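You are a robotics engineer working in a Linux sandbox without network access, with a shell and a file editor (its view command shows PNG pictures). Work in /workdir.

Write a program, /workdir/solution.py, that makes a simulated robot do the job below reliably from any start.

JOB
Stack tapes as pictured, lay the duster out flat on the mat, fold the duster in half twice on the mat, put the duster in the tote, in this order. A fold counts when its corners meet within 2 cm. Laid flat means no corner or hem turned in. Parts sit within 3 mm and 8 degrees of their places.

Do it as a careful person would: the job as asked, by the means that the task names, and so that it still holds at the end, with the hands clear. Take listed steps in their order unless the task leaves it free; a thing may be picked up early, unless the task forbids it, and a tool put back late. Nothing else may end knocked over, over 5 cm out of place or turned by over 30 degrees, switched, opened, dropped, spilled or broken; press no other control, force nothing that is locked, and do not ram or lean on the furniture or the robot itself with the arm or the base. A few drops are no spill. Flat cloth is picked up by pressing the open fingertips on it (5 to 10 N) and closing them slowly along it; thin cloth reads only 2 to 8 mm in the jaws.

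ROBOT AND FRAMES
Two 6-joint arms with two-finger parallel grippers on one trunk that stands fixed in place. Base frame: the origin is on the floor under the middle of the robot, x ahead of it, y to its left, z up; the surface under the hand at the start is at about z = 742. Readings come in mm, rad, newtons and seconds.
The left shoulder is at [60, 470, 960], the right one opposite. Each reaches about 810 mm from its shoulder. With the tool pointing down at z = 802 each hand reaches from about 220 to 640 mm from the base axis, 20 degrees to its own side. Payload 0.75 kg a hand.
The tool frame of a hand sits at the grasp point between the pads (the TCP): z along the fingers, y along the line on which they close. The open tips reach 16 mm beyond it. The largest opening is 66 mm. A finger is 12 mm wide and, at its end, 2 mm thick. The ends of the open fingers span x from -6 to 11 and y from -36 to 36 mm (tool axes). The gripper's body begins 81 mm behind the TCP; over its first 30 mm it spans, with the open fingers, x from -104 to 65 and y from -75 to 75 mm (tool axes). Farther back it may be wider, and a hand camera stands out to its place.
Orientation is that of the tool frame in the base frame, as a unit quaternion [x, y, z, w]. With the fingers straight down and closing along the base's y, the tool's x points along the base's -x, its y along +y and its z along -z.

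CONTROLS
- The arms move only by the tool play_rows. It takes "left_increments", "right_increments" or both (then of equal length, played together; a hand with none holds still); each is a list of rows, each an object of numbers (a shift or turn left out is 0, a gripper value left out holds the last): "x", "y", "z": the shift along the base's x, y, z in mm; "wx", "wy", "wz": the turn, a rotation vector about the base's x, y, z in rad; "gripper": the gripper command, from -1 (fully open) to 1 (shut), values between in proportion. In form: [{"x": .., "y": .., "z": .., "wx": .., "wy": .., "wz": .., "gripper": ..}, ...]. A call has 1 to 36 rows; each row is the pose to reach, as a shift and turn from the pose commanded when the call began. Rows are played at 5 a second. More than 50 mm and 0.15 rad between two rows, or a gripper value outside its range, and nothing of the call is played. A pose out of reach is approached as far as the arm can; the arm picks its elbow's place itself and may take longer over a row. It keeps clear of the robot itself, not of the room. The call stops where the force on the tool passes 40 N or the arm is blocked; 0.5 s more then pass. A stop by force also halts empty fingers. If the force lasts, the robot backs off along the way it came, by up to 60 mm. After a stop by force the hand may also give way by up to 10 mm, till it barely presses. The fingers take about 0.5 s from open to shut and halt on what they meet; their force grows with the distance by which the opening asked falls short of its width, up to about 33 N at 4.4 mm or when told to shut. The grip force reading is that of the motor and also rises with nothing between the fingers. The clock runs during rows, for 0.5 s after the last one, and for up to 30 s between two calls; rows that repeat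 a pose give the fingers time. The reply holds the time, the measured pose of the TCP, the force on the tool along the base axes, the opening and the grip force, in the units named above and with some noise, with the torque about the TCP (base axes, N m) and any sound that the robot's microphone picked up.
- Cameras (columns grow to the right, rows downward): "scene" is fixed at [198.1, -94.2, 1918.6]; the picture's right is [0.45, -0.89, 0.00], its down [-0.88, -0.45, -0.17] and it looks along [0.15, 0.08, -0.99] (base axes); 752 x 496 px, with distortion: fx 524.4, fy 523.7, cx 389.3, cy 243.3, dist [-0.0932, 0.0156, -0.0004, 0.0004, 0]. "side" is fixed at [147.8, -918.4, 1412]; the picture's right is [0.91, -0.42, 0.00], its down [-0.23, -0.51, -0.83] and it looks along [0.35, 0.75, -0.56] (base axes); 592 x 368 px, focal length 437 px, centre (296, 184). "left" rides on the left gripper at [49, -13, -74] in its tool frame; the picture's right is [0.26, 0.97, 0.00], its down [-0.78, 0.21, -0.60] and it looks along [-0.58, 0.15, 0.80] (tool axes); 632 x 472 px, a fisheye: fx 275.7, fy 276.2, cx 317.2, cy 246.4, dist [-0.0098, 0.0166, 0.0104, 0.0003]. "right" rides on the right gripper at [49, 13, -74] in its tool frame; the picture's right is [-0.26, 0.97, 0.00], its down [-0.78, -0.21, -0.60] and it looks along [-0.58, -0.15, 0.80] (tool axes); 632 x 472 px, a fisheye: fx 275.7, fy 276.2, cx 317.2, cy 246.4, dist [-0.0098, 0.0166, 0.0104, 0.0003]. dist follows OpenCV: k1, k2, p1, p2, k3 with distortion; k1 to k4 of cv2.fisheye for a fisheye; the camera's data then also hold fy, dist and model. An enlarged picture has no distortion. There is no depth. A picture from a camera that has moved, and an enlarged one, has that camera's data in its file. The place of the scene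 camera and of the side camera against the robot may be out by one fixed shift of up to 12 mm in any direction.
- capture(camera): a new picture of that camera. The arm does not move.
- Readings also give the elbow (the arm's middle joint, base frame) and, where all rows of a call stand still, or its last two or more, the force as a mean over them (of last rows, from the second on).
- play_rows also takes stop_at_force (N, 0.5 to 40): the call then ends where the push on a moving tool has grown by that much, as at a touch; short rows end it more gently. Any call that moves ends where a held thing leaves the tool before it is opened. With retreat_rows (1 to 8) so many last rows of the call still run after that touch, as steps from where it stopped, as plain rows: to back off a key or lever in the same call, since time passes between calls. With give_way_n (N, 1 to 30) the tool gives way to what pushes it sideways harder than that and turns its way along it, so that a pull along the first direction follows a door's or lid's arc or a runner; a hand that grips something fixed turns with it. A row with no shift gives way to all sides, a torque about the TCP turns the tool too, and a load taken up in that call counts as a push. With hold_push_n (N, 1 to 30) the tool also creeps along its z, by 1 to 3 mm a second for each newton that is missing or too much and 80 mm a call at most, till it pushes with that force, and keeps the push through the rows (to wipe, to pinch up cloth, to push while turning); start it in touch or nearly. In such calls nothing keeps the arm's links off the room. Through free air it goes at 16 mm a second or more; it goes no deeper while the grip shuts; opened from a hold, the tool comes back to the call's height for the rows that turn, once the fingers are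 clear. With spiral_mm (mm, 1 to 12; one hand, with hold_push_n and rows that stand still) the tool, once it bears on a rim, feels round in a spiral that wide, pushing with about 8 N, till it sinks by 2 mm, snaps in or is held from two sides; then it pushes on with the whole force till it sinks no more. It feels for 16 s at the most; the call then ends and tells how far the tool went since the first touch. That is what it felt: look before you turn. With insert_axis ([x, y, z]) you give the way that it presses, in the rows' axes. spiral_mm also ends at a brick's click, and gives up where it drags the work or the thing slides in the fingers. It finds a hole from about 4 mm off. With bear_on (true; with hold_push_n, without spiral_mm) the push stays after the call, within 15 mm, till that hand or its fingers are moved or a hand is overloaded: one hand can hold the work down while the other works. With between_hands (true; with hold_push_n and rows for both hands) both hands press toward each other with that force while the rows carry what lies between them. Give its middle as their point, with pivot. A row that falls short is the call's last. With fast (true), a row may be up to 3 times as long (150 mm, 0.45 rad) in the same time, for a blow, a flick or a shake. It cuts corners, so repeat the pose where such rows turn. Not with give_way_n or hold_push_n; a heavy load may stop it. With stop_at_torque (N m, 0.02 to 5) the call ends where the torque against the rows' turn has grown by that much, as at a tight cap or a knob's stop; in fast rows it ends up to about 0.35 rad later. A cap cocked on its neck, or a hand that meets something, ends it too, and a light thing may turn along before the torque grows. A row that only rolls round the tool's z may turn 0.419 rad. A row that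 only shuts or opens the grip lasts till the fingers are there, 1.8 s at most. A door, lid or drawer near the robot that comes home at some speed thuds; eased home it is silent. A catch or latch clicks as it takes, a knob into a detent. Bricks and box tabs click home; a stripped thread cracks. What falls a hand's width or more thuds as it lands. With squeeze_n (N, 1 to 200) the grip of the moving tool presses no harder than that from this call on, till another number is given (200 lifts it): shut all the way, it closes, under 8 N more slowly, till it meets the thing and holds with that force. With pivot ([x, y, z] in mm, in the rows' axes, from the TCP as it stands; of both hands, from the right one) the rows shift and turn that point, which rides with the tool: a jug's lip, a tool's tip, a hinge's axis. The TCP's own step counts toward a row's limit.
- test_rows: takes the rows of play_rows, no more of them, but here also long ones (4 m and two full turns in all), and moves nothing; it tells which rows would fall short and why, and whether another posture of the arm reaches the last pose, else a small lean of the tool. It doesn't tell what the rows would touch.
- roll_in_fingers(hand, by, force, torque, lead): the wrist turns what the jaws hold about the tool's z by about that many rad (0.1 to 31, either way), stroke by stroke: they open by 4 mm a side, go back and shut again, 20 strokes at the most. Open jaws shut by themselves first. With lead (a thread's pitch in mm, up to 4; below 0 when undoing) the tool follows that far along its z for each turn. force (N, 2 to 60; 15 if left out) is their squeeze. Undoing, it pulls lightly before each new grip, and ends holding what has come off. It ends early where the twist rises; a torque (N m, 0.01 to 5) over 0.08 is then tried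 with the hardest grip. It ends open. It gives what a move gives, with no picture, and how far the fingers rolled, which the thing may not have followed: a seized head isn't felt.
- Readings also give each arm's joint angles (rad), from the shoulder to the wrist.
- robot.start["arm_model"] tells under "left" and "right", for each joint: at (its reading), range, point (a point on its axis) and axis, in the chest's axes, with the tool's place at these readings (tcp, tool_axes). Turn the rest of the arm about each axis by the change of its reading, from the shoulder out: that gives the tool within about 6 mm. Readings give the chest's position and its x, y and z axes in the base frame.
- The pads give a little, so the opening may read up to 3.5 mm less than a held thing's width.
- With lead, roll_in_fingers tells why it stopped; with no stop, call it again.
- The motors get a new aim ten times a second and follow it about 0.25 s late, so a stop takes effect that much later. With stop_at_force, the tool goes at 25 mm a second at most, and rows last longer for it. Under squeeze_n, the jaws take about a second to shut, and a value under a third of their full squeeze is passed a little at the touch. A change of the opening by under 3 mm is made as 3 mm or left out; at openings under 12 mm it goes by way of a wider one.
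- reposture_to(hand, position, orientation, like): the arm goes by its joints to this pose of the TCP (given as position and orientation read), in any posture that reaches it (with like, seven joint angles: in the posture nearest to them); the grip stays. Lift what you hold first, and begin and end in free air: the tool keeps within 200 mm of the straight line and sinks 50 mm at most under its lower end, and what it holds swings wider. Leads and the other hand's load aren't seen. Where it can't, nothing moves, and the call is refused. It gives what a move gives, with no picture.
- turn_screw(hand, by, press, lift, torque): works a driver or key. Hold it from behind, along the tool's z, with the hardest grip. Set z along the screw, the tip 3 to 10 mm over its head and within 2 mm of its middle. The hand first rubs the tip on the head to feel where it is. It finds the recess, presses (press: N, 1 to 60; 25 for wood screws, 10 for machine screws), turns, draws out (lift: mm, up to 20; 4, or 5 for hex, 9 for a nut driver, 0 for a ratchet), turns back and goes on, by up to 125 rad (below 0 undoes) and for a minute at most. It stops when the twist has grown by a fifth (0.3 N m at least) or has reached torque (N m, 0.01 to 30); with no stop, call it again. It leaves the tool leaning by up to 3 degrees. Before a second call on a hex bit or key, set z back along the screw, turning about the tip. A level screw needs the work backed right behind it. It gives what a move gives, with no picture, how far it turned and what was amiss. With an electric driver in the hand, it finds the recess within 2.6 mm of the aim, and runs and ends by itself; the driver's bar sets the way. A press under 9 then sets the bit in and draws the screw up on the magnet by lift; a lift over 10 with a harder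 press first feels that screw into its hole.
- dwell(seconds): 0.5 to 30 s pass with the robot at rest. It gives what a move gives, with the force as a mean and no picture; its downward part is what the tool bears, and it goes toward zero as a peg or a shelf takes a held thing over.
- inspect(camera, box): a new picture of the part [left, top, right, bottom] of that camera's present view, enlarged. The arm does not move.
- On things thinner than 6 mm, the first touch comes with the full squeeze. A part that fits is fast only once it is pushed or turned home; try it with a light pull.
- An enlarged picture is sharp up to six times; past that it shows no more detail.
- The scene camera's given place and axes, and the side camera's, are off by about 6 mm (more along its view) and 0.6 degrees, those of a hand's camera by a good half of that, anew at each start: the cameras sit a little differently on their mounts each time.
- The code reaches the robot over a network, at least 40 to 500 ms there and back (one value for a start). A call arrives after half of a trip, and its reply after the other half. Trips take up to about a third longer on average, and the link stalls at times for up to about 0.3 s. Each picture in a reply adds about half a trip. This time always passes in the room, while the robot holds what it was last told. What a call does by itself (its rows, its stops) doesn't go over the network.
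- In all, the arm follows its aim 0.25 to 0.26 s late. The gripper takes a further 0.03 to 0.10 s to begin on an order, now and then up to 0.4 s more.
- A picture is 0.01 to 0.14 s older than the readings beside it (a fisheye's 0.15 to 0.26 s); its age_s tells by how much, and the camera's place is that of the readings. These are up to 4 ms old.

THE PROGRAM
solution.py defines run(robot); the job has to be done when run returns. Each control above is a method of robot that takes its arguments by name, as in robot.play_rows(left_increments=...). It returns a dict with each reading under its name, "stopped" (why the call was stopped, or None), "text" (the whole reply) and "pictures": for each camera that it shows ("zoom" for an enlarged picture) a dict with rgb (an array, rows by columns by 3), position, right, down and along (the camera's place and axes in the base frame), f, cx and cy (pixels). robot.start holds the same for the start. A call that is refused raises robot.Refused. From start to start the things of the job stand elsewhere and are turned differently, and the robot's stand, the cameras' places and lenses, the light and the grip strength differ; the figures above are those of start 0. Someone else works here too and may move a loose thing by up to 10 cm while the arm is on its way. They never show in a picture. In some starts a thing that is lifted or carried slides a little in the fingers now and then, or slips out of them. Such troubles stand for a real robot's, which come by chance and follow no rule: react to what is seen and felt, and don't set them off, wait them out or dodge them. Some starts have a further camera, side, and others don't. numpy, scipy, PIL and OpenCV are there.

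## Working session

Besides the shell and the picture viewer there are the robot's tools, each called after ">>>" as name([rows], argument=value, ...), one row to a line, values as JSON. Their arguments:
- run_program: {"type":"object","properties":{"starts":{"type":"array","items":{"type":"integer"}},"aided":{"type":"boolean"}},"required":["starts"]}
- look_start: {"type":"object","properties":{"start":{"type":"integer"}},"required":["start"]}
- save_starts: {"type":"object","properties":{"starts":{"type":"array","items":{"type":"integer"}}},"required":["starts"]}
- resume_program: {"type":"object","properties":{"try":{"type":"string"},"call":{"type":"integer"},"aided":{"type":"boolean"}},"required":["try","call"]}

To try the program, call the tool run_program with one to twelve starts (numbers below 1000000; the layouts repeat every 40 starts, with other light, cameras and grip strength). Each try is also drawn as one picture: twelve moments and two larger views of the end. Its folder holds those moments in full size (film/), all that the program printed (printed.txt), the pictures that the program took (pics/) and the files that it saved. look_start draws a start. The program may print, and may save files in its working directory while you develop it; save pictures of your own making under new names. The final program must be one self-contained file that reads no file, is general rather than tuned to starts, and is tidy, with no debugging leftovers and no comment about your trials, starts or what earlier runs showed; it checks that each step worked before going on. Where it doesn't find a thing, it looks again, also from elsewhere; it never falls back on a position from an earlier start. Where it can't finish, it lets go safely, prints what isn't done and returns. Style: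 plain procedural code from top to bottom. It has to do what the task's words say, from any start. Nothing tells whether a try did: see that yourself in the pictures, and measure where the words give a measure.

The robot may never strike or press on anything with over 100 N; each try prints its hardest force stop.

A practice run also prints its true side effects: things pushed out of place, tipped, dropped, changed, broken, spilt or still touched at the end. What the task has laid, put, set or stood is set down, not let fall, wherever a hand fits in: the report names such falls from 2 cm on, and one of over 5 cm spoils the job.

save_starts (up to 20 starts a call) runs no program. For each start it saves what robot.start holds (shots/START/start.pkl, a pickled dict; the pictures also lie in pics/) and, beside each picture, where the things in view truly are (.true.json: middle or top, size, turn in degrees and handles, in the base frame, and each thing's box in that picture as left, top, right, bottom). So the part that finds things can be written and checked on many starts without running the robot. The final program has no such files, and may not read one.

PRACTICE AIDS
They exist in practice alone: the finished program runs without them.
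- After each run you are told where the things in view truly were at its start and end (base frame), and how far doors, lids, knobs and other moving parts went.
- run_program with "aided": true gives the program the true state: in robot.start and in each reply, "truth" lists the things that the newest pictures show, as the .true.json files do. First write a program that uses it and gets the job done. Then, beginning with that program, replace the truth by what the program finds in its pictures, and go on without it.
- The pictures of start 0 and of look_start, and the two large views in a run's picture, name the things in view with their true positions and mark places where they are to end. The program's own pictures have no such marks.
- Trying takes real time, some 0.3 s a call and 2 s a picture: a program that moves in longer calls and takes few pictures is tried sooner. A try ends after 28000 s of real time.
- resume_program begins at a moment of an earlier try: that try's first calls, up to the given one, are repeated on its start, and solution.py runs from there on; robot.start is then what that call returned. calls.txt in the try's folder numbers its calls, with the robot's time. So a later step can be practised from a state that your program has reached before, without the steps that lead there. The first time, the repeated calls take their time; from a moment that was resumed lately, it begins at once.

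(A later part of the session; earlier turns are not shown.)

```bash
cd /workdir; cat src/h_spread.py src/j_job.py
```

```text
# ---------------------------------------------------------------- laying the duster flat

def hem_spot(outline, index):
    return spot_at(outline, index, 0.45)


def first_plan(hand, outline, merit, least, spot=hem_spot, top_only=False):
    """The hand's grip at the best point of the outline that it reaches and whose merit passes least, or None."""
    for place in state["missed"]:
        merit = merit - 0.4 * (norm(outline - place) < 35)
    for index in 5 * np.argsort(-merit[::5]):
        if merit[index] < least:
            break
        plan = plan_grip(hand, outline, spot(outline, index), HEM_SPAN / 2 + (5 if top_only else -GRIP_MARGIN))
        if plan:
            note('choose', hand, 'merit %.2f of %.2f' % (merit[index], merit.max()))  # DEV
            return plan
    return None


def loose_end(hand, outline, hems, top_only=False):
    """A grip on a bare hem beside a corner, or else at the end that sticks out most; or None."""
    square = np.exp(-((angles_along(outline, 16) - 1.65) / 0.4) ** 2)
    corner = square * np.sqrt(np.roll(hems, 20) * np.roll(hems, -20))
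    beside = np.max([np.roll(corner, sense * step) for sense in (-1, 1) for step in range(INSET - 6, INSET + 3)], axis=0)
    out = norm(outline - outline.mean(0))
    return (first_plan(hand, outline, np.sqrt(hems * beside) * (0.5 + out / 400), 0.3, top_only=top_only)
            or first_plan(hand, outline, out / 200 + 0.25 * square, -1, spot_at, top_only))


def fetch(plan):
    """The right hand draws the duster to where the left one reaches it."""
    if not take({"right": plan}):
        return give_up(["right"])
    goal = at((on_mat(nearest() + 55, 0)[0], 90), MAT_Z + 10)
    carry({"right": [tip("right") + 160 * UP, goal + 160 * UP, goal]}, {"right": outward("right", goal)})
    release(["right"])


def trail_left(yaw):
    """The left hand hangs the duster up and trails it down leftward, which lays its lowest part bare."""
    start = at((on_mat(nearest() + 60, 0)[0], max(-140, on_mat(0, -185)[1])), MAT_Z + 420)
    end = at(start[:2] + (0, 550), MAT_Z + 22)
    top = at(tip("left")[:2] + 0.45 * (start - tip("left"))[:2], MAT_Z + 460)
    if not carry({"left": line(tip("left"), top, 4) + line(top, start, 4)}, {"left": yaw}, 35, 5):
        return False
    bend = start + (0, 130, -45)
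    return carry({"left": line(start, bend, 2) + line(bend, end, 6)}, {"left": yaw}, 25, 1)


def open_out(plan):
    """Hold the duster by two hems and trail it down doubled askew, which lays a whole hem bare."""
    if not take({"left": plan}):
        return give_up(["left"])
    yaws = sorted((0.0, -2.7), key=lambda yaw: abs(yaw - hand_yaw("left"))) + [-1.3]
    for yaw, least in zip(yaws, (0.45, 0.35, 0.15)):
        if not trail_left(yaw):
            return give_up(["left"])
        DEV['tag'] = 'T%.1f' % yaw  # DEV
        pic, outline = see_duster(["right"])
        DEV['tag'] = ''  # DEV
        apart = norm(outline - tip("left")[:2])
        note('tail %.0f' % apart.max())  # DEV
        if apart.max() < 0.9 * DUSTER_SIDE:
            break
        merit = hem_likeness(pic, outline) * np.interp(apart, (180, 250, 350, 410), (0, 1, 1, 0.35))
        second = first_plan("right", outline, merit, least)
        if second and take({"right": second}):
            return spread(False, True)
        if second:
            give_up(["right"])
            park(["right"])
    release(["left"])


def pull(hand):
    """The force across the arm's plane, where the joints' friction hardly shows."""
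    force = np.array(state["reading"].get(hand + "_mean force", state["reading"][hand + "_wrist_force"]))
    return -SIDE[hand] * force[:2] @ across(heading(outward(hand, tip(hand))))


def carry_both(stops, span, yaws, step=25.0, rest=0):
    """Take the hands, span apart across the mat, through stops (x and y on the mat, height)."""
    return carry({hand: [at(on_mat(x, y + SIDE[hand] * span / 2), MAT_Z + height) for x, y, height in stops] for hand in HANDS},
                 yaws, step, rest)


def spread(by_hem, away):
    """Lift the duster with both hands, draw it taut and trail it down over the mat, toward the robot or away from it."""
    held = (tip("left") - tip("right"))[:2]
    middle, span = (tip("left") + tip("right"))[:2] / 2, norm(held) - 6
    swing = wrap(state["mat"][1] + np.pi / 2 - bearing(held))
    yaws = {hand: hand_yaw(hand) + swing for hand in HANDS}
    free = DUSTER_SIDE - 20
    side = np.clip(-state["mat"][0][1], -12, 12) if by_hem else max(25, 20 - state["mat"][0][1])
    high = on_mat(-60, side)
    routes = {hand: [at(middle + share ** 2 * (high - middle) + SIDE[hand] * span / 2 * heading(bearing(held) + swing * share ** 2),
                        MAT_Z + (free + 30) * min(1, 1.3 * share)) for share in np.linspace(0.15, 1, 7)] for hand in HANDS}
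    if not carry(routes, yaws, 30, 3):
        return give_up()
    while span < 1.45 * DUSTER_SIDE and pull("left") + pull("right") < 2.5 and holds_cloth(HANDS):
        note('  span', round(span), round(norm(tip('left') - tip('right')), 1), 'pull %.1f %.1f' % (pull('left'), pull('right')), grip_width('left'), grip_width('right'))  # DEV
        span += 9
        carry_both([(-60, side, free + 30)], span, yaws, 30, 2)
    span = norm(tip("left") - tip("right")) - 3
    note('taut', round(span), 'away', away, 'swing %.2f' % swing, 'pull %.1f %.1f' % (pull('left'), pull('right')))  # DEV
    near = nearest() + TAB
    if away:
        end = near + min(DUSTER_SIDE, DUSTER_SIDE ** 2 / (span + INSET)) - 2 * TAB
        approach = [(-222, side, free + 30), (-222, side, end - near - 10)]
        trail = [(-120, side, end - near - 35), (end - 25, side, 32)]
    else:
        end = near
        approach = [(205, side, free + 30), (195, side, free + 8)]
        trail = [(85, side, free - 25), (end + 25, side, 32)]
    if not carry_both(approach, span, yaws, 25, 3):
        return give_up()
    for hand in HANDS:
        trust_reading(hand, 0.5)
    carry_both(trail, span, yaws, 22)
    for hand in HANDS:
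        trust_reading(hand)
    carry_both([(end, side, 14)], span, yaws, 12, 1)
    for hand in HANDS: show(hand, 'down %s' % from_mat(tip(hand)))  # DEV
    release()


def hem_grips(outline, hems):
    """Grips for both hands, far apart on one straight hem, or None."""
    count, options, plans = len(outline), [], {}
    flaws = 1.5 * np.maximum(abs(angles_along(outline, INSET + 6) - np.pi), 0.3) ** 2 - 0.3 * hems
    for place in state["missed"]:
        flaws += 0.25 * (norm(outline - place) < 16)
    for first in range(0, count, 5):
        for last in np.arange(first + 170, first + 280, 5) % count:
            hem = stretch(outline, first, last)
            length, likeness = norm(hem[-1] - hem[0]), stretch(hems, first, last).mean()
            if 0.9 * len(hem) < length < DUSTER_SIDE - 2 * INSET + 6 and likeness > 0.38 and bulge(hem) < 24:
                facing = across(unit(hem[-1] - hem[0]))[0]
                options.append((length / 200 + likeness + 0.15 * facing - flaws[first] - flaws[last], first, last))
    for merit, first, last in sorted(options, reverse=True):
        if merit < 1.4:
            break
        lean = round(parting_lean(norm(outline[first] - outline[last])), 1)
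        for ends in ((first, last), (last, first)):
            if abs(wrap(bearing(outline[ends[0]] - outline[ends[1]]) - np.pi / 2)) < 1.9:
                for hand, index in zip(HANDS, ends):
                    if (hand, index, lean) not in plans:
                        plans[hand, index, lean] = plan_grip(hand, outline, hem_spot(outline, index), least=lean)
                pair = [plans[hand, index, lean] for hand, index in zip(HANDS, ends)]
                if all(pair) and keep_apart(*(tip_pose(at(plan[1], MAT_Z), plan[2]) for plan in pair)):
                    note('hem merit %.2f of %.2f' % (merit, max(options)[0]), 'length %.0f' % norm(outline[first] - outline[last]), 'like %.2f' % stretch(hems, first, last).mean())  # DEV
                    return dict(zip(HANDS, pair))
    note('no hem', max(options, default=None))  # DEV
    return None


def pat_dent(outline, treated):
    """Pat out the deepest dent of the outline that was not treated twice; tells whether there was one."""
    depths = depths_in(outline, fit_box(outline))
    depths *= sum((norm(outline - place) < 25 for place in treated), np.zeros(len(outline))) < 2
    index = depths.argmax()
    plans = {hand: plan_grip(hand, outline, spot_at(outline, index, 0.3), 17) for hand in HANDS}
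    plans = sorted(((plan, hand) for hand, plan in plans.items() if plan), key=lambda option: option[0][0])
    if depths[index] < 7.5 or not plans:
        return False
    (_, place, rotation, way), hand = plans[0]
    treated.append(outline[index])
    note('PAT', 'pat', hand, outline[index].round().tolist(), 'depth %.1f %.1f' % (depths[index], depths[index]), 'lean %.2f' % norm(tilt_of(rotation)))  # DEV
    pat({hand: (place, rotation)}, {hand: np.clip(2 * depths[index], 12, 26) * way}, {hand: place - 5 * way})
    return True


def near_hem_is_clean(outline):
    """Whether the hem that faces the robot lies whole, straight and where both hands reach it upright."""
    ends = near_end(outline)
    first, last = (norm(outline - ends[hand]).argmin() for hand in HANDS)
    return (max(norm(outline - corner).min() for corner in ends.values()) < 11 and bulge(stretch(outline, first, last)) < 16
            and abs(norm(ends["left"] - ends["right"]) - DUSTER_SIDE) < 22 and abs(hem_yaw(ends)) < 0.4
            and all(nearest() - 22 < from_mat(corner)[0] < nearest() + 70 for corner in ends.values()))


def lay_flat():
    """Open the duster step by step until it lies flat on the mat; its outline."""
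    rounds, spreads, touch_ups, patted, respread_last = 0, 0, 0, [], False
    for _ in range(DEV.get('steps', 40)):
        pic, outline = see_duster()
        if time.time() - DEV['t0'] > DEV.get('limit', 1e9): break  # DEV
        if lies_flat(outline, 30) and len(patted) < 5 and pat_dent(outline, patted):
            continue
        if lies_flat(outline, 12 + 3 * touch_ups):
            return outline
        hems, nearly, patted = hem_likeness(pic, outline), openness(outline) > 0.85, []
        respread_last = openness(outline) > 0.8 and not respread_last and near_hem_is_clean(outline)
        if respread_last:
            note('ACTION', 'respread')  # DEV
            respread(outline)
            continue
        plans = spreads < (5 if nearly else 3) and hem_grips(outline, hems)
        note('ACTION', 'hem' if plans else 'open')  # DEV
        if plans:
            spreads, touch_ups = spreads + 1, touch_ups + nearly
            if take(plans):
                spread(True, (outline.mean(0) - tip("right")[:2]) @ across((tip("left") - tip("right"))[:2]) > 0)
            else:
                give_up()
            continue
        rounds, spreads = rounds + 1, 0
        plan = loose_end("left", outline, hems, rounds % 4 == 0)
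        if plan:
            open_out(plan)
        elif loose_end("right", outline, hems):
            fetch(loose_end("right", outline, hems))
        else:
            break
    raise Unfinished("the duster could not be laid flat")


# ---------------------------------------------------------------- the job

def is_oblong(outline, length, under, over):
    """Whether the outline is an oblong of this length and half the duster's width, no side being so much under or over."""
    corners = fit_box(outline)
    excess = np.sort(sides_of(corners)) - np.repeat([DUSTER_SIDE / 2, length], 2)
    note('folded? open %.3f' % openness(outline), 'sides', sides_of(corners), 'stray %.1f' % box_misfit(outline, corners)[1], 'at', from_mat(corners).round().tolist())  # DEV
    return -under < excess.min() and excess.max() < over and box_misfit(outline, corners)[1] < under


def corners_meet(outline, towards, hem, layers, below=None):
    """Whether the corners that lie stacked towards a bearing meet: the top one, those that stick out, and one seen below."""
    top = top_corner(outline, towards, hem, MAT_Z + 1 + 2 * layers)
    if top is None:
        note('SEEN no top')  # DEV
        return False
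    points = np.array([top] + [outline[(outline @ heading(towards + aside)).argmax()] for aside in (-0.4, 0.4)])
    note('SEEN spread %.0f' % norm(points[:, None] - points).max(), 'below', below is not None and norm(points - below).round())  # DEV
    return norm(points[:, None] - points).max() < MEET and (below is None or norm(points - below).max() < MEET + 3)


def is_folded_once(outline, yaw, below):
    """Whether the duster lies smoothly in half, its open hem facing against yaw."""
    return (is_oblong(outline, DUSTER_SIDE, 15, 12) and openness(outline) > 0.48
            and all(corners_meet(outline, yaw + SIDE[hand] * 0.75 * np.pi, "near", 2, below.get(hand)) for hand in HANDS))


def corners_all_meet(outline, yaw, below=None):
    """Whether all four corners of the duster meet, its last crease facing against yaw."""
    return corners_meet(outline, yaw + SIDE[open_hand()] * np.pi / 4, "far", 4, below)


def fold_twice(outline):
    """Fold the flat duster twice; tells whether its corners meet."""
    note_weave(outline)
    tc('FLAT')  # DEV
    below = fold_once(outline)
    if not below:
        return False
    yaw, outline = hem_yaw(below), see_duster()[1]
    f1_report('F1') if 'duster' in DEV['truth'] else 0  # DEV
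    for _ in range(3):
        if not is_folded_once(outline, yaw, below):
            break
        below, outline = fold_again(outline) or {}, see_duster()[1]
        if below:
            f2_report('F2') if 'duster' in DEV['truth'] else 0  # DEV
            return is_oblong(outline, DUSTER_SIDE / 2, 17, 10) and corners_all_meet(outline, hem_yaw(below), below[open_hand()])
    return False


def stow_duster():
    """Put the folded duster in the tote; tells whether it lies in there, and whether its corners still meet."""
    see_tote()
    outline = see_duster()[1]
    for _ in range(3):
        yaw = put_in_tote(outline)
        see_tote()
        outline = see_duster()[1]
        if abs(from_compartment(outline)).max() < TOTE_HALF[1] + 3:
            f2_report('END') if 'duster' in DEV['truth'] else 0  # DEV
            return True, bool(yaw is not None and is_oblong(outline, DUSTER_SIDE / 2, 25, 12) and corners_all_meet(outline, yaw))
        if overhang(outline.mean(0)) > 0:
            break
        if not (is_oblong(outline, DUSTER_SIDE / 2, 17, 10) and corners_all_meet(outline, hem_yaw(near_end(outline)))):
            break
    return False, False


def fold_and_stow(steps):
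    """Lay the duster flat, fold it and put it in the tote, starting afresh where it goes askew; steps lists what is left."""
    all_steps, stowed = list(steps), 0
    for attempts_left in range(FOLD_ATTEMPTS - 1, -1, -1):
        steps[:] = all_steps
        take_from_tote()
        outline = lay_flat()
        steps.pop(0)
        if not fold_twice(outline):
            note('F. ok False')  # DEV
            continue
        steps.pop(0)
        inside, neat = stow_duster()
        note('STOW', inside, neat)  # DEV
        stowed += inside
        if inside and (neat or stowed == 3 or attempts_left < 3):
            steps[:] = [] if neat else ["keep the duster's corners within 2 cm of each other in the tote"]
            return
        if time.time() - DEV['t0'] > DEV.get('limit2', 1e9): return  # DEV


def let_go():
    """Set down what the hands hold and take them clear."""
    for hand in HANDS:
        if holds_tape(hand) and "held" in state:
            put_tape_down(hand)
            leave_tape(hand)
    holding = [hand for hand in HANDS if holds_cloth([hand])]
    if holding:
        give_up(holding)
    park()


def run(robot):
    steps = ["stack the tapes", "lay the duster flat", "fold the duster twice", "put the duster in the tote"]
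    begin(robot)
    try:
        calibrate()
        for level in range(len(TAPE_ORDER)):
            stack_tape(level)
        steps.pop(0)
        fold_and_stow(steps)
    except (Unfinished, robot.Refused) as trouble:
        print("Stopped:", trouble)
        try:
            let_go()
        except robot.Refused as refusal:
            print("The hands could not be taken clear:", refusal)
    print("Not done: " + "; ".join(steps) if steps else "Done: the tapes are stacked and the folded duster is in the tote.")
```

```bash
cd /workdir; cat src/i_fold.py; cat full.py; cat mk.sh seq.sh
```

```text
# ---------------------------------------------------------------- folding

def corner_in(pic, guess, out, side, z=MAT_Z + 3):
    """Where a picture shows the corner expected at guess, with edges facing out and side, and how much its tip is cut off; or None."""
    outline = cloth_outline(pic, guess - 15 * (out + side), 70, z, 1000)
    if outline is None:
        return None
    local = (outline - guess) @ np.array([out, side]).T
    inside = local[local.sum(1).argmax()] - local
    edges = [local[(abs(inside[:, 1 - i] - 14) < 7) & (inside[:, i] < 25), i] for i in (0, 1)]
    if min(map(len, edges)) == 0:
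        return None
    around = local[norm(inside) < 50]
    return guess + edges[0].max() * out + edges[1].max() * side, (around.max(0).sum() - around.sum(1).max()) / np.sqrt(2)


def hem_yaw(ends):
    """The bearing across a hem with these ends (hand: place), the left hand's end being on the left."""
    return bearing(ends["left"] - ends["right"]) - np.pi / 2


def see_corners(guesses, sense, tolerance, hands=HANDS):
    """Each hand looks at its corner of a hem that faces along its yaw (sense 1) or against it; the corners, or None."""
    way, corners = heading(hem_yaw(guesses)), dict(guesses)
    for hand in hands:
        pic = look(hand)
        found = corner_in(pic, guesses[hand], sense * way, SIDE[hand] * across(way))
        if tolerance > 30: keep_pic('p_' + hand, pic, guess=guesses[hand], way=way)  # DEV
        note('corner', hand, found and ((found[0] - guesses[hand]) @ np.array([way, across(way)]).T, from_mat(found[0]), round(float(found[1]), 1)))  # DEV
        if found is None or norm(found[0] - guesses[hand]) > tolerance:
            return None
        corners[hand], state["cut"][hand] = found
    return corners


def hem_rotation(hand, yaw):
    """The hand's rotation on a hem: closing across it, and leaning along it so that the wrists keep apart."""
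    return tool(yaw - SIDE[hand] * np.pi / 2, state["hem"]["lean"][hand])


def hem_points(corners, ahead):
    """Where the hands hold a hem with these corners, moved ahead along its yaw."""
    way = heading(hem_yaw(corners))
    return {hand: corners[hand] + ahead * way - SIDE[hand] * state["hem"]["inset"][hand] * across(way) for hand in HANDS}


def hem_at(middle, yaw):
    """The corners of the held hem when it has this middle and yaw."""
    return {hand: middle + SIDE[hand] * state["hem"]["length"] / 2 * across(heading(yaw)) for hand in HANDS}


def held_hem():
    """The middle of the held hem and the bearing across it."""
    tips, insets = {hand: tip(hand)[:2] for hand in HANDS}, state["hem"]["inset"]
    yaw = hem_yaw(tips)
    return (tips["left"] + tips["right"] + (insets["left"] - insets["right"]) * across(heading(yaw))) / 2, yaw


def carry_hem(stops, step=18.0, rest=0):
    """Take the held hem through stops (corners, ahead, height); tells whether both hands still have it."""
    move({hand: [leaning(hand, at(hem_points(corners, ahead)[hand], MAT_Z + height), hem_rotation(hand, hem_yaw(corners)))
                 for corners, ahead, height in stops] for hand in HANDS}, step, rest)
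    return holds_cloth(HANDS)


def take_hem(corners, insets, leans, close):
    """Pick up the hem between these corners (hand: xy) with both hands; tells whether they have it.

    close(inward) shuts and lifts the hands, given each one's direction into the cloth."""
    hem = state["hem"] = dict(inset=dict(insets), lean=leans, reach={})
    empty = HANDS

    def grips():
        return {hand: (hem_points(corners, HEM_SPAN / 2 - GRIP_MARGIN)[hand], hem_rotation(hand, hem_yaw(corners))) for hand in empty}

    for _ in range(3):
        corners = hover(grips(), HEM_SPAN) and see_corners(corners, -1, 25, empty)
        if not corners or not touch_down(grips()):
            return False
        corners = see_corners(corners, -1, 7, empty) or corners
        way = heading(hem_yaw(corners))
        hem.setdefault("span", norm(tip("left") - tip("right")))
        for hand in empty:
            hem["inset"][hand] = SIDE[hand] * (corners[hand] - tip(hand)[:2]) @ across(way)
            hem["reach"][hand] = (tip(hand)[:2] - corners[hand]) @ way + HEM_SPAN / 2
        note('hold', {k: {h: round(float(state['hem'][k][h]), 1) for h in HANDS} for k in ('reach', 'inset')}, round(state['hem']['span']))  # DEV
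        close({hand: way for hand in empty})
        empty = [hand for hand in HANDS if not holds_cloth([hand])]
        if not empty:
            hem["length"] = hem["span"] + sum(hem["inset"].values())
            return True
        if len(empty) == 1:
            move({OTHER[empty[0]]: [shifted(OTHER[empty[0]], 0, 12)]}, 12)
    return False


def see_target(guesses, sense, tab):
    """Hold the hem back from the one with corners near guesses, on which it is to lie, and look at these corners."""
    held = carry_hem([(guesses, -(tab + 75) * sense, 78)], rest=2)
    keep_state('mid'); mark_top() if state['hem']['length'] > 250 else 0  # DEV
    return held and see_corners(guesses, sense, 70)


def lay_on(corners, sense, tab, left_share):
    """Bring the held hem down, tab short of the one with these corners, along its yaw (sense 1) or against it.

    left_share is the weight of the left corner against the right one in lining the hems up."""
    yaw = hem_yaw(corners)
    middle = corners["right"] + left_share * (corners["left"] - corners["right"])
    corners = hem_at(middle + (0.5 - left_share) * state["hem"]["length"] * across(heading(yaw)), yaw)
    for distance, height in ((tab + 28, 42), (tab + 11, 25), (tab, 15)):
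        for hand in HANDS:
            trust_reading(hand)
        carry_hem([(corners, -distance * sense, height)], 12, 1)
    for hand in HANDS: note('low', hand, from_mat(tip(hand)), (tip(hand) - at(hem_points(corners, -tab * sense)[hand], MAT_Z + 15)) @ turn(hem_yaw(corners) * UP), grip_width(hand))  # DEV
    keep_state('low')  # DEV
    return holds_cloth(HANDS)


def near_end(outline):
    """The two corners (hand: xy) of the outline's side that faces the robot."""
    corners = fit_box(outline)
    right, left = sorted(corners[np.argsort(from_mat(corners)[:, 0])[:2]], key=lambda corner: corner[1])
    return dict(left=left, right=right)


def open_hand():
    """The hand on whose side the folded duster's open edges lie: the side to which the mat stands."""
    return "left" if state["mat"][0][1] > 0 else "right"


def fold_place():
    """The middle of the first fold's open hem and the bearing across it: askew, so that both hands reach it steeply."""
    side = SIDE[open_hand()]
    far_y = side * min(side * on_mat(0, side * (MAT_HALF[1] - 27))[1], 245)
    near = np.array([on_mat(nearest(), 0)[0], far_y - side * DUSTER_SIDE * np.sin(FOLD_SKEW)])
    return near + DUSTER_SIDE / 2 * heading(side * FOLD_SKEW), side * (FOLD_SKEW - np.pi / 2)


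def take_near_hem(outline):
    """Pick up the flat duster's near hem; tells whether both hands have it."""
    inset = DEV.get('inset', 18)
    return take_hem(near_end(outline), dict(left=inset, right=inset), dict(left=0.0, right=0.0), pinch_up)


def hang_up(goal, yaw, ahead):
    """Lift the duster by the held hem till it hangs free, ahead of goal along yaw; tells whether the hands still have it."""
    start, start_yaw = held_hem()
    return carry_hem([(hem_at(start + share ** 2 * (goal - start), start_yaw + share ** 2 * (yaw - start_yaw)), ahead * share ** 2,
                       (HANG + 22) * min(1, 0.15 + 1.15 * share)) for share in np.linspace(0.15, 1, 7)], 30, 5)


def carry_by_stages(corners, stages, step, trust):
    """Take the held hem through stages of stops (ahead of corners, height), making up for the arms' lag before each."""
    for stops in stages:
        for hand in HANDS:
            trust_reading(hand, trust)
        if not carry_hem([(corners, ahead, height) for ahead, height in stops], step, 1):
            return False
    return True


def respread(outline):
    """Hang the nearly flat duster up by its near hem and trail it down again."""
    goal, yaw, far = on_mat(nearest() - 2, np.clip(-state["mat"][0][1], -12, 12)), state["mat"][1], DUSTER_SIDE + 30
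    stages = ((far - 10, HANG + 8), (far - 120, HANG - 25), (TAB + 30, 34)), ((TAB + 5, 14),)
    if not (take_near_hem(outline) and hang_up(goal, yaw, far) and carry_by_stages(hem_at(goal, yaw), stages, 20, 0.7)):
        return give_up()
    release()


def trail_lower_half(goal, yaw):
    """Hang the duster up and trail half of it down, its hem's middle aimed at goal; the corners of that hem, or None."""
    half, guesses = DUSTER_SIDE / 2, hem_at(goal, yaw)
    stops = ((-68, HANG + 8), (60, HANG - 28), (95, HANG - 45), (half + 10, HANG - half))
    if not (hang_up(goal, yaw, -80) and carry_by_stages(guesses, [stops], 18, 0.5)):
        return None
    for hand in HANDS:
        trust_reading(hand, 0.5)
    return see_target(guesses, -1, TAB + 10)


def fold_once(outline):
    """Hang the flat duster up by its near hem, turn it and lay it down doubled over, the crease toward the tote.

    Returns the corners of the lower half."""
    if not take_near_hem(outline):
        return give_up()
    goal, yaw = fold_place()
    for _ in range(3):
        corners = trail_lower_half(goal, yaw)
        if not holds_cloth(HANDS):
            return give_up()
        if corners and max(state["cut"].values()) < 14 and norm(corners["left"] - corners["right"]) > DUSTER_SIDE - 24:
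            break
        note('RELAND')  # DEV
    if not corners:
        return give_up()
    yaw = hem_yaw(corners)
    top = hem_at((corners["left"] + corners["right"]) / 2 + DEV.get('shear', 11) * SIDE[open_hand()] * across(heading(yaw)), yaw)
    near = OTHER[open_hand()]
    state["hem"]["lean"][near] = least_lean(near, at(hem_points(top, 10)[near], MAT_Z), yaw - SIDE[near] * np.pi / 2, spare=20) or 0.0
    if not lay_on(top, -1, DEV.get('tab1', TAB + 3), 0.5):
        return give_up()
    f1_report('low')  # DEV
    release()
    return corners


def layer_left_behind(hand, way):
    """Whether the hand's camera shows cloth on the mat behind the edge that it holds, which is moving along way."""
    pic = look(hand)
    colours, _ = plan_view(pic, tip(hand)[:2] - 50 * way, 12, MAT_Z + 2, 1.0)
    keep_pic('p_behind', pic, tip=tip(hand), way=way); note('behind %.2f' % (yellowness(colours) > 0.3).mean())  # DEV
    return (yellowness(colours) > 0.3).mean() > 0.1


def draw_nearer(start, yaw):
    """Draw the oblong by its end, which lay at start, until both hands reach over its other end; the corners expected there, or None."""
    for length in range(int(DUSTER_SIDE), 0, -10):
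        guesses = hem_at(start + length * heading(yaw), yaw)
        if all(in_reach(hand, tip_pose(at(point, MAT_Z + 15), hem_rotation(hand, yaw)), 15) for hand, point in hem_points(guesses, -45).items()):
            break
    room = min(point[0] - BODY_FRONT_X - 90 for point in hem_points(guesses, 0).values()) / np.cos(yaw)
    back = np.clip(room, 190, DEV.get('back', 250))
    height = np.interp(back, (190, 220, 250), (170, 143, 105))
    note('draw', length, 'back', back)  # DEV
    if not carry_hem([(guesses, (60 - length - back) / 2, 0.7 * height), (guesses, -back, height)], rest=1):
        return None
    held_report('drawn')  # DEV
    for hand in HANDS:
        trust_reading(hand, 0.5)
    return carry_hem([(guesses, -165, min(145, height + 20))]) and guesses


def fold_again(outline):
    """Draw the oblong nearer by its near end, then turn that end over onto the other; the corners below, or False."""
    first, second, ends = open_hand(), OTHER[open_hand()], near_end(outline)
    inset = DEV.get('inset2', 12); lean = 0.52 + (inset - 28) * 0.0055
    if not take_hem(ends, {first: inset, second: 8}, {first: lean - 0.04, second: lean + 0.04}, sweep_up):
        return give_up()
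    keep_state('held'); held_report('held'); snap(first, 'held', (170, 90, 490, 330))  # DEV
    start = (ends["left"] + ends["right"]) / 2
    yaw = bearing(fit_box(outline).mean(0) - start)
    carry_hem([(hem_at(start, yaw), 85, 50)], rest=1)
    if layer_left_behind(first, heading(yaw)):
        carry_hem([(hem_at(start, yaw), 20, 15)], rest=1)
        return give_up()
    tab = state["hem"]["reach"][first] + DEV.get('tab', -5)
    guesses = draw_nearer(start, yaw)
    corners = guesses and see_target(guesses, 1, tab)
    aside = DEV.get('aside', 4) * SIDE[first] * across(heading(yaw))
    if not corners or not lay_on({hand: corners[hand] + aside for hand in HANDS}, 1, tab, float(first == "left")):
        return give_up()
    held_report('low'); f2_report('low'); snap(first, 'low', (170, 90, 490, 330))  # DEV
    release()
    return corners


# ---------------------------------------------------------------- into the tote

def from_compartment(points):
    """Places in the axes of the tote, counted from the middle of its free compartment."""
    way = heading(state["tote"][1])
    return (points - tote_point(COMPARTMENT_X, 0)) @ np.array([way, across(way)]).T


def put_in_tote(outline):
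    """Sweep up the folded duster's last crease and trail the duster into the tote over its rim, which combs the hems flat.

    Returns the bearing from that crease into the duster, or None if it was not carried there."""
    ends = near_end(outline)
    yaw = hem_yaw(ends)
    plan = plan_grip("right", outline, ((ends["left"] + ends["right"]) / 2 + 10 * heading(yaw), yaw, 0.05), PLEAT_SPAN / 2 - GRIP_MARGIN)
    if not plan or not take({"right": plan}, PLEAT_SPAN):
        return give_up(["right"])
    keep_state('held'); f2_report('held')  # DEV
    free, start = DUSTER_SIDE / 2 - PLEAT_SPAN + 22, tip("right")[:2]
    lift = [at(start + 25 * heading(yaw), MAT_Z + free - 34), at(start + 50 * heading(yaw), MAT_Z + free + 45)]
    sense, yaws = np.sign(np.sin(hand_yaw("right") - yaw)), {"right": state["tote"][1]}
    DEV['sense'] = sense  # DEV
    if not (carry({"right": lift}, {"right": hand_yaw("right")}, 20)
            and carry({"right": line(tip("right"), at(tote_point(COMPARTMENT_X, -165 * sense), MAT_Z + free + 45), 5)}, yaws, 20, 3)):
        return give_up(["right"])
    for stops in (((-160, free + 8), (-105, free), (-70, free - 20), (-40, free - 48)), ((-10, 48), (20, 30)), ((38, 14),)):
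        trust_reading("right", 0.7)
        carry({"right": [at(tote_point(COMPARTMENT_X, y * sense), TOTE_FLOOR_Z + height) for y, height in stops]}, yaws, 12, 1)
    held = holds_cloth(["right"])
    release(["right"])
    return state["tote"][1] - sense * np.pi / 2 if held else None


def take_from_tote():
    """If the duster lies in the tote or on its rim, lift it back onto the mat."""
    for _ in range(4):
        see_tote()
        outline = see_duster()[1]
        inside = outline[abs(from_compartment(outline)).max(1) < TOTE_HALF[1] - 5]
        if len(inside) < 200:
            return
        place = inside.mean(0)
        if take({"right": (0, place, reaching("right", at(place, MAT_Z - 12))[1], heading(0))}):
            goal = at(on_mat(nearest() + 70, 30), MAT_Z + 12)
            carry({"right": [tip("right") + 320 * UP, goal + 330 * UP, goal]}, {"right": outward("right", goal)})
        give_up(["right"])
    raise Unfinished("the duster could not be taken back out of the tote")


real_run = run
@guarded
def run(robot):
    DEV['limit'] = 2300; DEV['limit2'] = 1800
    real_run(robot)
#!/bin/bash
cd /workdir; cat src/[a-z]_*.py src/dev.py ${1:-exp.py} > solution.py; python3 -m py_compile solution.py; date
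#!/bin/bash
# seq.sh RUN : one line a start
for d in runs/$1_*; do echo -n "${d#runs/???_start}: "; grep -E "cloth open|ACTION|tail|taut|GIVE|stopped|FLAT|REP (F1|F2|END)|F. ok|PAT|RELAND|SEEN|STOW" $d/notes.txt | grep -v "the held" | sed -E -e 's/^\[([0-9]*)[^]]*\] /\1|/; s/([0-9]*)\|cloth open 0?([0-9.]*).*/\2@\1/; s/^[0-9]*\|//; s/ACTION //; s/SEEN spread ([0-9]*) below (.*)/{\1 \2}/; s/taut ([0-9]*) away (.).*/S\1\2/; s/tail /t/; s/GIVE UP.*/GU/; s/stopped: stopped in row [0-9]* \((.)[a-z ]*\): (the held|.{12}).*/<\1 \2>/; s/REP F1.*pairs ([0-9]*) ([0-9]*)/F1:\1,\2/; s/REP (F2|END).*all ([0-9]*).*/\1:\2/; s/(FLAT) \[\[.*spread /\1:/; s/(F.) ok (.).*/\1\2/; s/PAT (.).*depth [0-9.]* ([0-9]*).*/\1\2/' | tr '\n' ' '; echo; done
```

```bash
cd /workdir; cat src/dev.py; ./seq.sh 102 | cut -c1-600; nproc
```

```text
# ---------------------------------------------------------------- DEV ONLY
import time, pickle, sys, traceback, os
np.set_printoptions(suppress=True, linewidth=200, precision=1)
DEV = {'t0': time.time(), 'n': 0, 'truth': {}, 'log': None}
def note(*a):
    if DEV['log'] is None: DEV['log'] = open('notes.txt', 'w')
    print('[%d %.0fs %.0fr]' % (DEV['n'], state['reading'].get('time_s', 0), time.time() - DEV['t0']), *a, file=DEV['log'], flush=True)
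class Spy:
    def __init__(s, r): s.r = r; s.start = r.start; s.Refused = r.Refused
    def __getattr__(s, n):
        f = getattr(s.r, n)
        def g(**k):
            DEV['n'] += 1
            r = f(**k)
            for t in r.get('truth') or []:
                DEV['truth'][t['name'] + ('_box' if t['name'] == 'tote' and 'centre' in t else '')] = t
            if r.get('stopped'): note('stopped:', r['stopped'])
            extra = [l for l in r['text'].split('\n') if not l.startswith(('left_', 'right_', 'chest', 'time_s', 'taken', 'stopped')) and 'times; it' not in l and 'joints allow' not in l and 'stops so far' not in l]
            if extra: note('said:', ' | '.join(extra))
            return r
        return g
def show(hand, tag=''):
    r = state['reading']; p, R = where(hand); a = aimed(hand)
    note(tag, hand, 'tip', tip(hand), 'lag', p - a[0], np.degrees(turn_between(a[1], R)), 'F', r.get(hand + '_mean force', r[hand + '_wrist_force']), 'w', grip_width(hand), 'gf', r[hand + '_grip_force'])
def true_to_world(p):
    m = DEV['truth']['mat']; p = np.array(p, float)
    return at(on_mat(*(p[:2] - m['top'][:2])), p[2])
def true_corners():
    return np.array([true_to_world(p) for p in DEV['truth']['duster']['own_corners']])
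def keep(name, obj):
    pickle.dump(obj, open(name + '.pkl', 'wb'))
def keep_pic(name, pic, **k):
    q = {a: b for a, b in pic.items() if a != 'rgb'}; q['png'] = cv2.imencode('.png', pic['rgb'])[1]
    keep('%03d_%s' % (DEV['n'], name), dict(pic=q, truth=dict(DEV['truth']), mat=state.get('mat'), **k))
def keep_state(name='state'):
    st = {k: v for k, v in state.items() if k not in ('robot', 'reading', 'views', 'fingers')}
    st['views'] = {h: [{a: b for a, b in p.items() if a != 'rgb'} for p in state['views'][h]] for h in HANDS}
    st['fingers'] = {h: ({a: b for a, b in p.items() if a != 'rgb'}, e) for h, (p, e) in state['fingers'].items()}
    keep('%03d_%s' % (DEV['n'], name), (st, DEV['truth'], DEV['n']))
def load_state(robot, path):
    st, tr, n = pickle.load(open(path, 'rb')); state['missed'] = []; state['cut'] = {}; state.update(st); state['robot'] = robot; state['reading'] = robot.start; DEV['truth'] = tr; DEV['n'] = n
def cal_report():
    note('mat', state['mat'][0], np.degrees(state['mat'][1]), 'true', DEV['truth'].get('mat', {}).get('top'), 'scene', state['scene_pose'][0] - given_pose(state['scene'])[0], np.degrees(turn_between(given_pose(state['scene'])[1], state['scene_pose'][1])))
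    for h in HANDS:
        e = state['errors'][h]
        ms = [edge_misfit(p, p['edge'], hand_camera_pose(p, e)) for p in state['views'][h]]
        p, ed = state['fingers'][h]
        note(h, np.degrees(e[:9]), e[9:15], np.degrees(e[15:]), [(len(m), round(float(np.median(abs(m))), 2)) for m in ms], 'fing %.2f' % np.median(abs(edge_misfit(p, ed, mounted(camera_in_tool(p), e)))))


def guarded(f):
    def g(robot):
        try: f(Spy(robot))
        except Exception as e:
            note(traceback.format_exc()); print('EXC', repr(e), traceback.extract_tb(e.__traceback__)[-1][1:3])
    return g
def log_cloth(pic, outline):
    if 'duster' in DEV['truth']:
        keep_pic('cloth', pic, outline=outline, corners=true_corners(), tag=DEV.get('tag'))
        note('cloth open %.2f' % openness(outline), DEV['truth']['duster']['lies_open'], np.c_[from_mat(true_corners()), true_corners()[:, 2]].round().astype(int).tolist())
    else:
        keep_pic('cloth', pic, outline=outline, tag=DEV.get('tag')); note('cloth open %.2f' % openness(outline))
    keep_state()
def log_pinch(hand, grip):
    note('pinch', hand, from_mat(grip[0]), 'off', tip(hand) - at(grip[0], MAT_Z), 'lean %.2f' % norm(tilt_of(where(hand)[1])), 'w', grip_width(hand))
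def snap(hand, tag, box=(200, 70, 460, 270)):
    keep_pic('p_' + tag, dict(state['robot'].inspect(camera=hand, box=list(box))['pictures']['zoom']))
def named_corners(o):
    c = fit_box(o); m = from_mat(c) - from_mat(c).mean(0)
    return {k: c[np.argmax(m @ v)] for k, v in dict(nl=(-1, 1), nr=(-1, -1), fl=(1, 1), fr=(1, -1)).items()}
def probe(poses):
    args = {}
    for h, pose in poses.items():
        pose = as_read(h, pose); place, rot = state['aim'][h]
        args[h + '_increments'] = [dict(zip(("x", "y", "z", "wx", "wy", "wz"), np.r_[pose[0] - place, turn_between(rot, pose[1])].tolist()))]
    return state['robot'].r.test_rows(**args)['text'][:230].replace('\n', ' | ')
def short_end(o):
    c = fit_box(o); sides = [(c[k], c[k - 1]) for k in range(4) if norm(c[k] - c[k - 1]) < 230]
    a, b = min(sides, key=lambda s: s[0][0] + s[1][0])
    return dict(left=a, right=b) if a[1] > b[1] else dict(left=b, right=a)
def variant():
    p = '/workdir/tmp/variant'; k = int(open(p).read()); open(p, 'w').write(str(k + 1)); return k
def tc(tag=''):
    if 'duster' not in DEV['truth']: return
    look('scene'); c = true_corners()
    note(tag, np.c_[from_mat(c), c[:, 2]].round().astype(int).tolist(), 'spread %.0f' % norm(c[:, None] - c[None]).max())
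def zoom_corners(tag):
    c = true_corners()
    done = []
    for p in c:
        if all(norm(p - q) > 60 for q in done):
            done.append(p); keep_pic('p_' + tag, look_closely(at(p, MAT_Z), 55), corners=c)
def pairs():
    c = true_corners(); m = np.c_[from_mat(c), c[:, 2]]
    k = min(([(0, 1), (3, 2)], [(0, 3), (1, 2)]), key=lambda ps: sum(norm(c[a] - c[b]) for a, b in ps))
    note('PAIRS', [((m[a] - m[b]).round().tolist(), round(float(norm(c[a] - c[b])))) for a, b in k], c[:, 2].tolist())
def f1_report(tag):
    if 'duster' not in DEV['truth']: return
    look('scene'); c = true_corners(); m = np.c_[c[:, :2] @ fold_axes().T, c[:, 2] - 743]
    top = DEV['top']; bot = [i for i in range(4) if i not in top]
    L2, L3 = sorted(top, key=lambda i: -m[i, 0]); L1, L4 = sorted(bot, key=lambda i: -m[i, 0]); DEV['L'] = [L1, L2, L3, L4]; DEV.pop('axes', 0)
    note('REP', tag, '2-1', (m[L2] - m[L1])[:2].round(), 'z', m[[L1, L2], 2].round(), '3-4', (m[L3] - m[L4])[:2].round(), 'z', m[[L4, L3], 2].round(), 'pairs %.0f %.0f' % (norm(m[L2] - m[L1]), norm(m[L3] - m[L4])))
def f2_report(tag):
    if 'duster' not in DEV['truth']: return
    look('scene'); c = true_corners(); m = np.c_[c[:, :2] @ fold_axes(c).T, c[:, 2] - 743][DEV['L']]
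    note('REP', tag, ' '.join('(%3.0f %3.0f %2.0f)' % (*(p - m[0])[:2], p[2]) for p in m[1:]), 'z1 %.0f' % m[0, 2], 'all %.0f' % norm(m[:, None] - m[None]).max(), 'at', from_mat(c[DEV['L'][0]]).round())
def mark_top():
    if 'duster' not in DEV['truth']: return
    look('scene'); DEV['top'] = list(np.argsort(-true_corners()[:, 2])[:2])
def fold_axes(c=None):
    if c is not None and 'axes' in DEV: return DEV['axes']
    s = SIDE[open_hand()]; a = heading(s * FOLD_SKEW)
    if c is not None and from_mat(c)[:, 1].mean() < -200: a = heading(state['tote'][1] - DEV.get('sense', 1) * np.pi / 2)
    return np.array([a, s * across(a)])
def held_report(tag):
    if 'duster' not in DEV['truth']: return
    look('scene'); c = true_corners()[DEV['L']]; h = open_hand(); way = heading(held_hem()[1]); ax = np.array([way, SIDE[h] * across(way)])
    note('REP', tag, 'from tip', [np.r_[ax @ (p - tip(h))[:2], p[2] - tip(h)[2]].round().astype(int).tolist() for p in c], 'span %.0f' % norm(tip('left') - tip('right')), [grip_width(h) for h in HANDS])
80: .25@179 .25@181 open .35@198 t340 S443T .30@240 open .32@257 t401 S373T .59@287 hem S201F .90@314 hem S243T .98@344 hem S177F .87@371 hem S217T .96@397 hem GU .96@404 open .40@420 t404 S362T .64@446 
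81: .25@207 .25@209 open .44@227 t389 S371T .71@253 hem S247F .98@280 FLAT:441 GU F.F .42@313 .42@315 hem S186F .83@343 hem S242F .84@373 hem S259F .99@400 FLAT:444 .50@438 F1:10,9 {7 [10.  8.  6.]} {14 [ 8.  3. 12.]} GU .49@478 {2 False} {12 False} GU .48@515 F.F .48@518 .48@520 
83: .24@216 .24@218 open .36@238 t373 S359T .69@270 hem S217F .99@298 p9 1.00@315 FLAT:445 .50@356 F1:13,13 F.F .50@360 .50@362 open .36@380 t334 .38@385 t326 S343T .61@416 hem S248F 1.00@446 p12 1.00@460 FLAT:442 .51@499 F1:14,13 {8 [ 9. 15. 13.]} {8 [12.  7.  7.]} GU .49@537 {8 False} {12 False} .26@584 F2:17 {4 [6. 3. 6.]} .26@589 .23@619 END:14 {8 False} STOW True True 
84: <l the force on> .26@176 .26@178 open .35@195 t375 GU .31@216 t380 S372T .37@244 hem GU .37@267 open GU .38@285 open .39@302 t433 S253T .98@330 p7 1.00@347 FLAT:440 .50@386 F1:16,24 {11 [10.  4.  3.]} {18 [14.  6. 14.]} .25@433 F2:168 SEEN no top F.F .25@438 .25@440 open .42@457 t385 S406T .46@489 
85: <r the force on> .25@179 .25@181 open .37@198 t303 S266T .59@222 hem S200F .90@248 hem S242T .98@274 FLAT:445 .50@313 F1:9,29 {9 [13.  4.  7.]} {10 [ 6.  4. 12.]} .25@361 F2:178 {21 [13. 10.  1.]} F.F .25@366 .25@368 open .13@387 t175 .14@392 open .15@410 t186 .16@415 open GU .16@434 open .34@451 t317 .31@456 t316 S306T .35@483 
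86: <l the force on> .26@204 .26@206 open .37@223 t356 GU .33@244 t356 S380T .43@275 hem S378T .58@317 hem S226F .96@348 respread .99@374 p7 1.00@387 FLAT:443 .51@426 F1:14,12 {12 [10.  3.  4.]} {11 [13.  4.  5.]} .25@473 F2:21 F.F .25@477 .25@479 
87: .26@168 .26@170 open .41@188 t378 S374T .52@218 hem S286F .94@259 hem GU .95@282 respread .96@310 hem S232F 1.00@338 p15 1.00@355 p9 1.01@368 FLAT:445 .50@422 F1:8,13 {8 [7. 5. 3.]} {4 [18. 14. 17.]} .26@470 F2:183 F.F .26@474 .26@476 open .46@493 t401 S354T .62@523 
88: .25@197 .25@199 open GU .25@218 open .46@235 t403 S348T .55@261 hem GU .56@286 hem S227F .87@313 hem S248F .99@340 p8 .99@355 FLAT:441 .49@394 F1:16,16 {19 [14.  9. 13.]} {14 [12.  5. 16.]} .25@442 F2:153 F.F .25@446 .25@448 open .39@465 t331 S341T .71@495 
89: 
92: .28@228 .28@230 open .50@247 t404 S363T .59@276 hem S259F .83@309 hem S257F 1.00@334 p11 .98@351 respread .98@376 p10 .98@393 hem S263F 1.00@419 p11 .99@434 respread .99@461 p9 .99@478 
93: .26@169 .26@171 open .26@188 t258 .27@193 open .41@210 t352 GU .36@229 t398 S261T .97@255 respread .98@281 p9 .99@298 FLAT:448 RELAND .50@343 F1:16,16 {9 [12.  7.  5.]} {15 [ 8.  3. 13.]} .22@391 F2:195 F.F .22@395 .22@397 open GU .24@415 open .27@432 t184 .27@437 
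97: .24@225 .24@227 open .37@244 t395 S410T .48@273 hem S247F .97@300 respread .99@326 hem S237F .89@356 hem S210F .93@383 hem S204F .87@411 hem S172F <r the force on> <r the arm was > <r the force on> <r the arm was > <r the arm was > <r the arm was > .31@438 open .63@456 t417 S378T .58@482 
2grep: runs/102_start89/notes.txt: No such file or directory
```

```bash
cd /workdir; for s in 83 81 87; do grep -E "cloth open" runs/102_start$s/notes.txt | cut -d']' -f1 | tr '\n' ' '; echo; done; sed -n '300,345p' runs/102_start83/calls.txt | cut -c1-110
```

```text
[216 314s 629r [218 314s 632r [238 354s 786r [270 417s 1035r [298 476s 1255r [315 504s 1330r [356 563s 1533r [360 563s 1538r [362 563s 1540r [380 601s 1683r [385 617s 1762r [416 679s 1955r [446 740s 2123r [460 764s 2172r [499 825s 2351r [537 875s 2519r [584 950s 2746r [589 950s 2751r [619 1004s 2940r 
[207 302s 586r [209 302s 589r [227 338s 727r [253 390s 937r [280 452s 1172r [313 504s 1348r [315 504s 1351r [343 564s 1557r [373 630s 1736r [400 689s 1879r [438 746s 2057r [478 800s 2243r [515 854s 2399r [518 854s 2401r [520 854s 2403r 
[168 248s 531r [170 248s 534r [188 289s 694r [218 342s 930r [259 425s 1258r [282 471s 1376r [310 520s 1528r [338 583s 1721r [355 612s 1784r [368 635s 1825r [422 715s 2074r [470 780s 2285r [474 780s 2290r [476 780s 2292r [493 817s 2404r [523 874s 2569r 
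300 484.2 s play_rows
301 485.2 s play_rows
302 486.2 s play_rows
303 487.5 s play_rows
304 489.1 s play_rows
305 490.2 s play_rows
306 491.2 s play_rows
307 492.3 s play_rows
308 494.1 s play_rows
309 495.4 s play_rows
310 496.4 s play_rows
311 497.4 s play_rows
312 498.9 s play_rows
313 504.2 s play_rows
314 504.3 s capture
315 504.6 s inspect
316 504.9 s inspect
317 505.1 s inspect
318 505.3 s inspect
319 505.5 s inspect
320 505.8 s capture
321 510.1 s play_rows
322 510.2 s capture
323 510.4 s capture
324 511.8 s play_rows
325 512.8 s play_rows
326 513.8 s play_rows
327 515.9 s play_rows
328 517.1 s play_rows
329 518.4 s play_rows
330 519.6 s play_rows
331 520.9 s play_rows
332 522.1 s play_rows
333 523.4 s play_rows
334 523.5 s capture
335 523.8 s capture
336 525.6 s play_rows
337 527.1 s play_rows
338 527.9 s play_rows
339 529.4 s play_rows
340 531.0 s play_rows
341 536.5 s play_rows
342 541.6 s play_rows
343 543.9 s play_rows
344 544.0 s capture
345 544.2 s capture
```

```bash
cd /workdir; ls runs | tail -50 | tr '\n' ' '; echo; grep -E "REP (F1|F2|END)" runs/09[4-9]*/notes.txt runs/10[0-2]*/notes.txt | sed -E 's/runs\///; s/\/notes.txt:\[[^]]*\] REP//; s/ at \[.*//' | cut -c1-120
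```

```text
081_start45 081_start46 081_start47 081_start48 081_start49 081_start52 081_start57 082_start3 083_start3 084_start3 085_start3 086_start3 087_start3 088_start3 089_start3 090_start3 091_start3 092_start2 093_start3 094_start42 094_start44 094_start46 094_start50 094_start51 094_start53 094_start54 094_start55 094_start56 094_start57 094_start58 094_start59 095_start3 096_start3 097_start3 098_start3 099_start3 100_start3 101_start3 102_start80 102_start81 102_start83 102_start84 102_start85 102_start86 102_start87 102_start88 102_start89 102_start92 102_start93 102_start97 
094_start42 F1 2-1 [ 1. -6.] z [0. 3.] 3-4 [ 4. -4.] z [6. 9.] pairs 6 7
094_start42 F2 (  8  -8  1) (  8  -7  3) ( -4  -4 18) z1 0 all 21
094_start42 END (  1   1  4) (-10   1  6) (-19   0 21) z1 2 all 27
094_start46 F1 2-1 [ 4. -1.] z [2. 3.] 3-4 [ 4. -3.] z [0. 3.] pairs 4 6
094_start46 F2 ( -4  11  2) ( 10   3  2) ( -8  -1  5) z1 0 all 19
094_start46 END ( -5  11  4) (  1  -1  6) (-18   7  6) z1 2 all 21
094_start50 F1 2-1 [7. 8.] z [0. 0.] 3-4 [ 6. -2.] z [ 0. 11.] pairs 11 13
094_start50 F2 (-13  22  0) (  7  17  0) ( -8  23 11) z1 1 all 26
094_start50 END (-18  44  2) ( -4  39  2) (-17  49 10) z1 3 all 52
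094_start54 F1 2-1 [ 7. -5.] z [0. 9.] 3-4 [ 6. -2.] z [0. 8.] pairs 12 10
094_start54 F2 (  6  -3  3) ( 12  -5  3) (  2  -5 11) z1 0 all 14
094_start54 END ( -4   4  4) (  2  -5  4) (-16   2 12) z1 2 all 21
094_start56 F1 2-1 [ 2. -8.] z [ 0. 10.] 3-4 [ 7. -1.] z [ 0. 12.] pairs 13 14
094_start56 F2 (  5  -5  2) ( 10  -5  9) (  4  -3 12) z1 0 all 14
094_start56 END ( -3   2  6) (  5 -10 11) ( -9  -5 13) z1 2 all 15
094_start57 F1 2-1 [-9. -4.] z [0. 2.] 3-4 [-0. -4.] z [2. 8.] pairs 10 7
094_start57 F2 ( -5  -0  2) (-30   5 31) (-144 -100 16) z1 0 all 176
095_start3 F2 (  3  -4  2) (  8 -11  4) (  7  -8  6) z1 0 all 14
095_start3 END (  5  26  2) (  5  50  6) (-33  72  2) z1 6 all 79
096_start3 F2 (  3  -4  2) (  8 -11  4) (  7  -8  6) z1 0 all 14
096_start3 END ( 10 -21  3) ( 12 -24  4) (  5  -5  6) z1 2 all 27
097_start3 F2 (  3  -4  2) (  8 -11  4) (  7  -8  6) z1 0 all 14
097_start3 END (  4  -1  4) (  9  -8  6) ( -3  -4  9) z1 2 all 13
098_start3 F2 (  3  -4  2) (  8 -11  4) (  7  -8  6) z1 0 all 14
098_start3 END (-22  -0  0) ( 47 -99  2) ( 46 -98  3) z1 0 all 121
099_start3 F2 (  3  -4  2) (  8 -11  4) (  7  -8  6) z1 0 all 14
099_start3 END ( -4  16  2) (  3  -1  4) (  3  13  2) z1 2 all 18
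100_start3 F2 (  3  -4  2) (  8 -11  4) (  7  -8  6) z1 0 all 14
100_start3 END ( 15   0 13) ( 16  -3 10) (-23  -5  9) z1 20 all 39
101_start3 F2 (  3  -4  2) (  8 -11  4) (  7  -8  6) z1 0 all 14
102_start81 F1 2-1 [ 7. -5.] z [0. 4.] 3-4 [8. 1.] z [5. 7.] pairs 10 9
102_start83 F1 2-1 [10. -7.] z [10. 15.] 3-4 [11.  3.] z [1. 8.] pairs 13 13
102_start83 F1 2-1 [10. -3.] z [ 4. 13.] 3-4 [12.  0.] z [10.  6.] pairs 14 13
102_start83 F2 (  7  -5  1) ( 15   6  0) ( 11   2  3) z1 1 all 17
102_start83 END (  1  -3  7) ( 14  -0  6) (  4  -1 10) z1 7 all 14
102_start84 F1 2-1 [13. -6.] z [0. 7.] 3-4 [14. -4.] z [ 1. 20.] pairs 16 24
102_start84 F2 (  6  -0  2) ( 10   3  2) (-92 -131  9) z1 0 all 168
102_start85 F1 2-1 [ 6. -5.] z [11. 15.] 3-4 [ 22. -19.] z [0. 2.] pairs 9 29
102_start85 F2 (  7  -7  9) (-131 -119  2) (  8 -15 12) z1 7 all 178
102_start86 F1 2-1 [ -5. -13.] z [2. 2.] 3-4 [11.  1.] z [0. 6.] pairs 14 12
102_start86 F2 ( -1 -15  1) ( -3   2  9) ( -1  -0 15) z1 1 all 21
102_start87 F1 2-1 [ 7. -1.] z [ 7. 12.] 3-4 [11. -0.] z [0. 8.] pairs 8 13
102_start87 F2 (  5   2  2) (  6  10  7) (-99 -140 10) z1 0 all 183
102_start88 F1 2-1 [ 7. -6.] z [ 0. 13.] 3-4 [13.  7.] z [0. 5.] pairs 16 16
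102_start88 F2 (  5  -6  6) (-69 -137  2) (  7 -13 13) z1 0 all 153
102_start93 F1 2-1 [10. -5.] z [ 0. 12.] 3-4 [ 8. -1.] z [ 0. 14.] pairs 16 16
102_start93 F2 (  4  -4  9) (-28 -10 27) (-126 -149 13) z1 1 all 195
```

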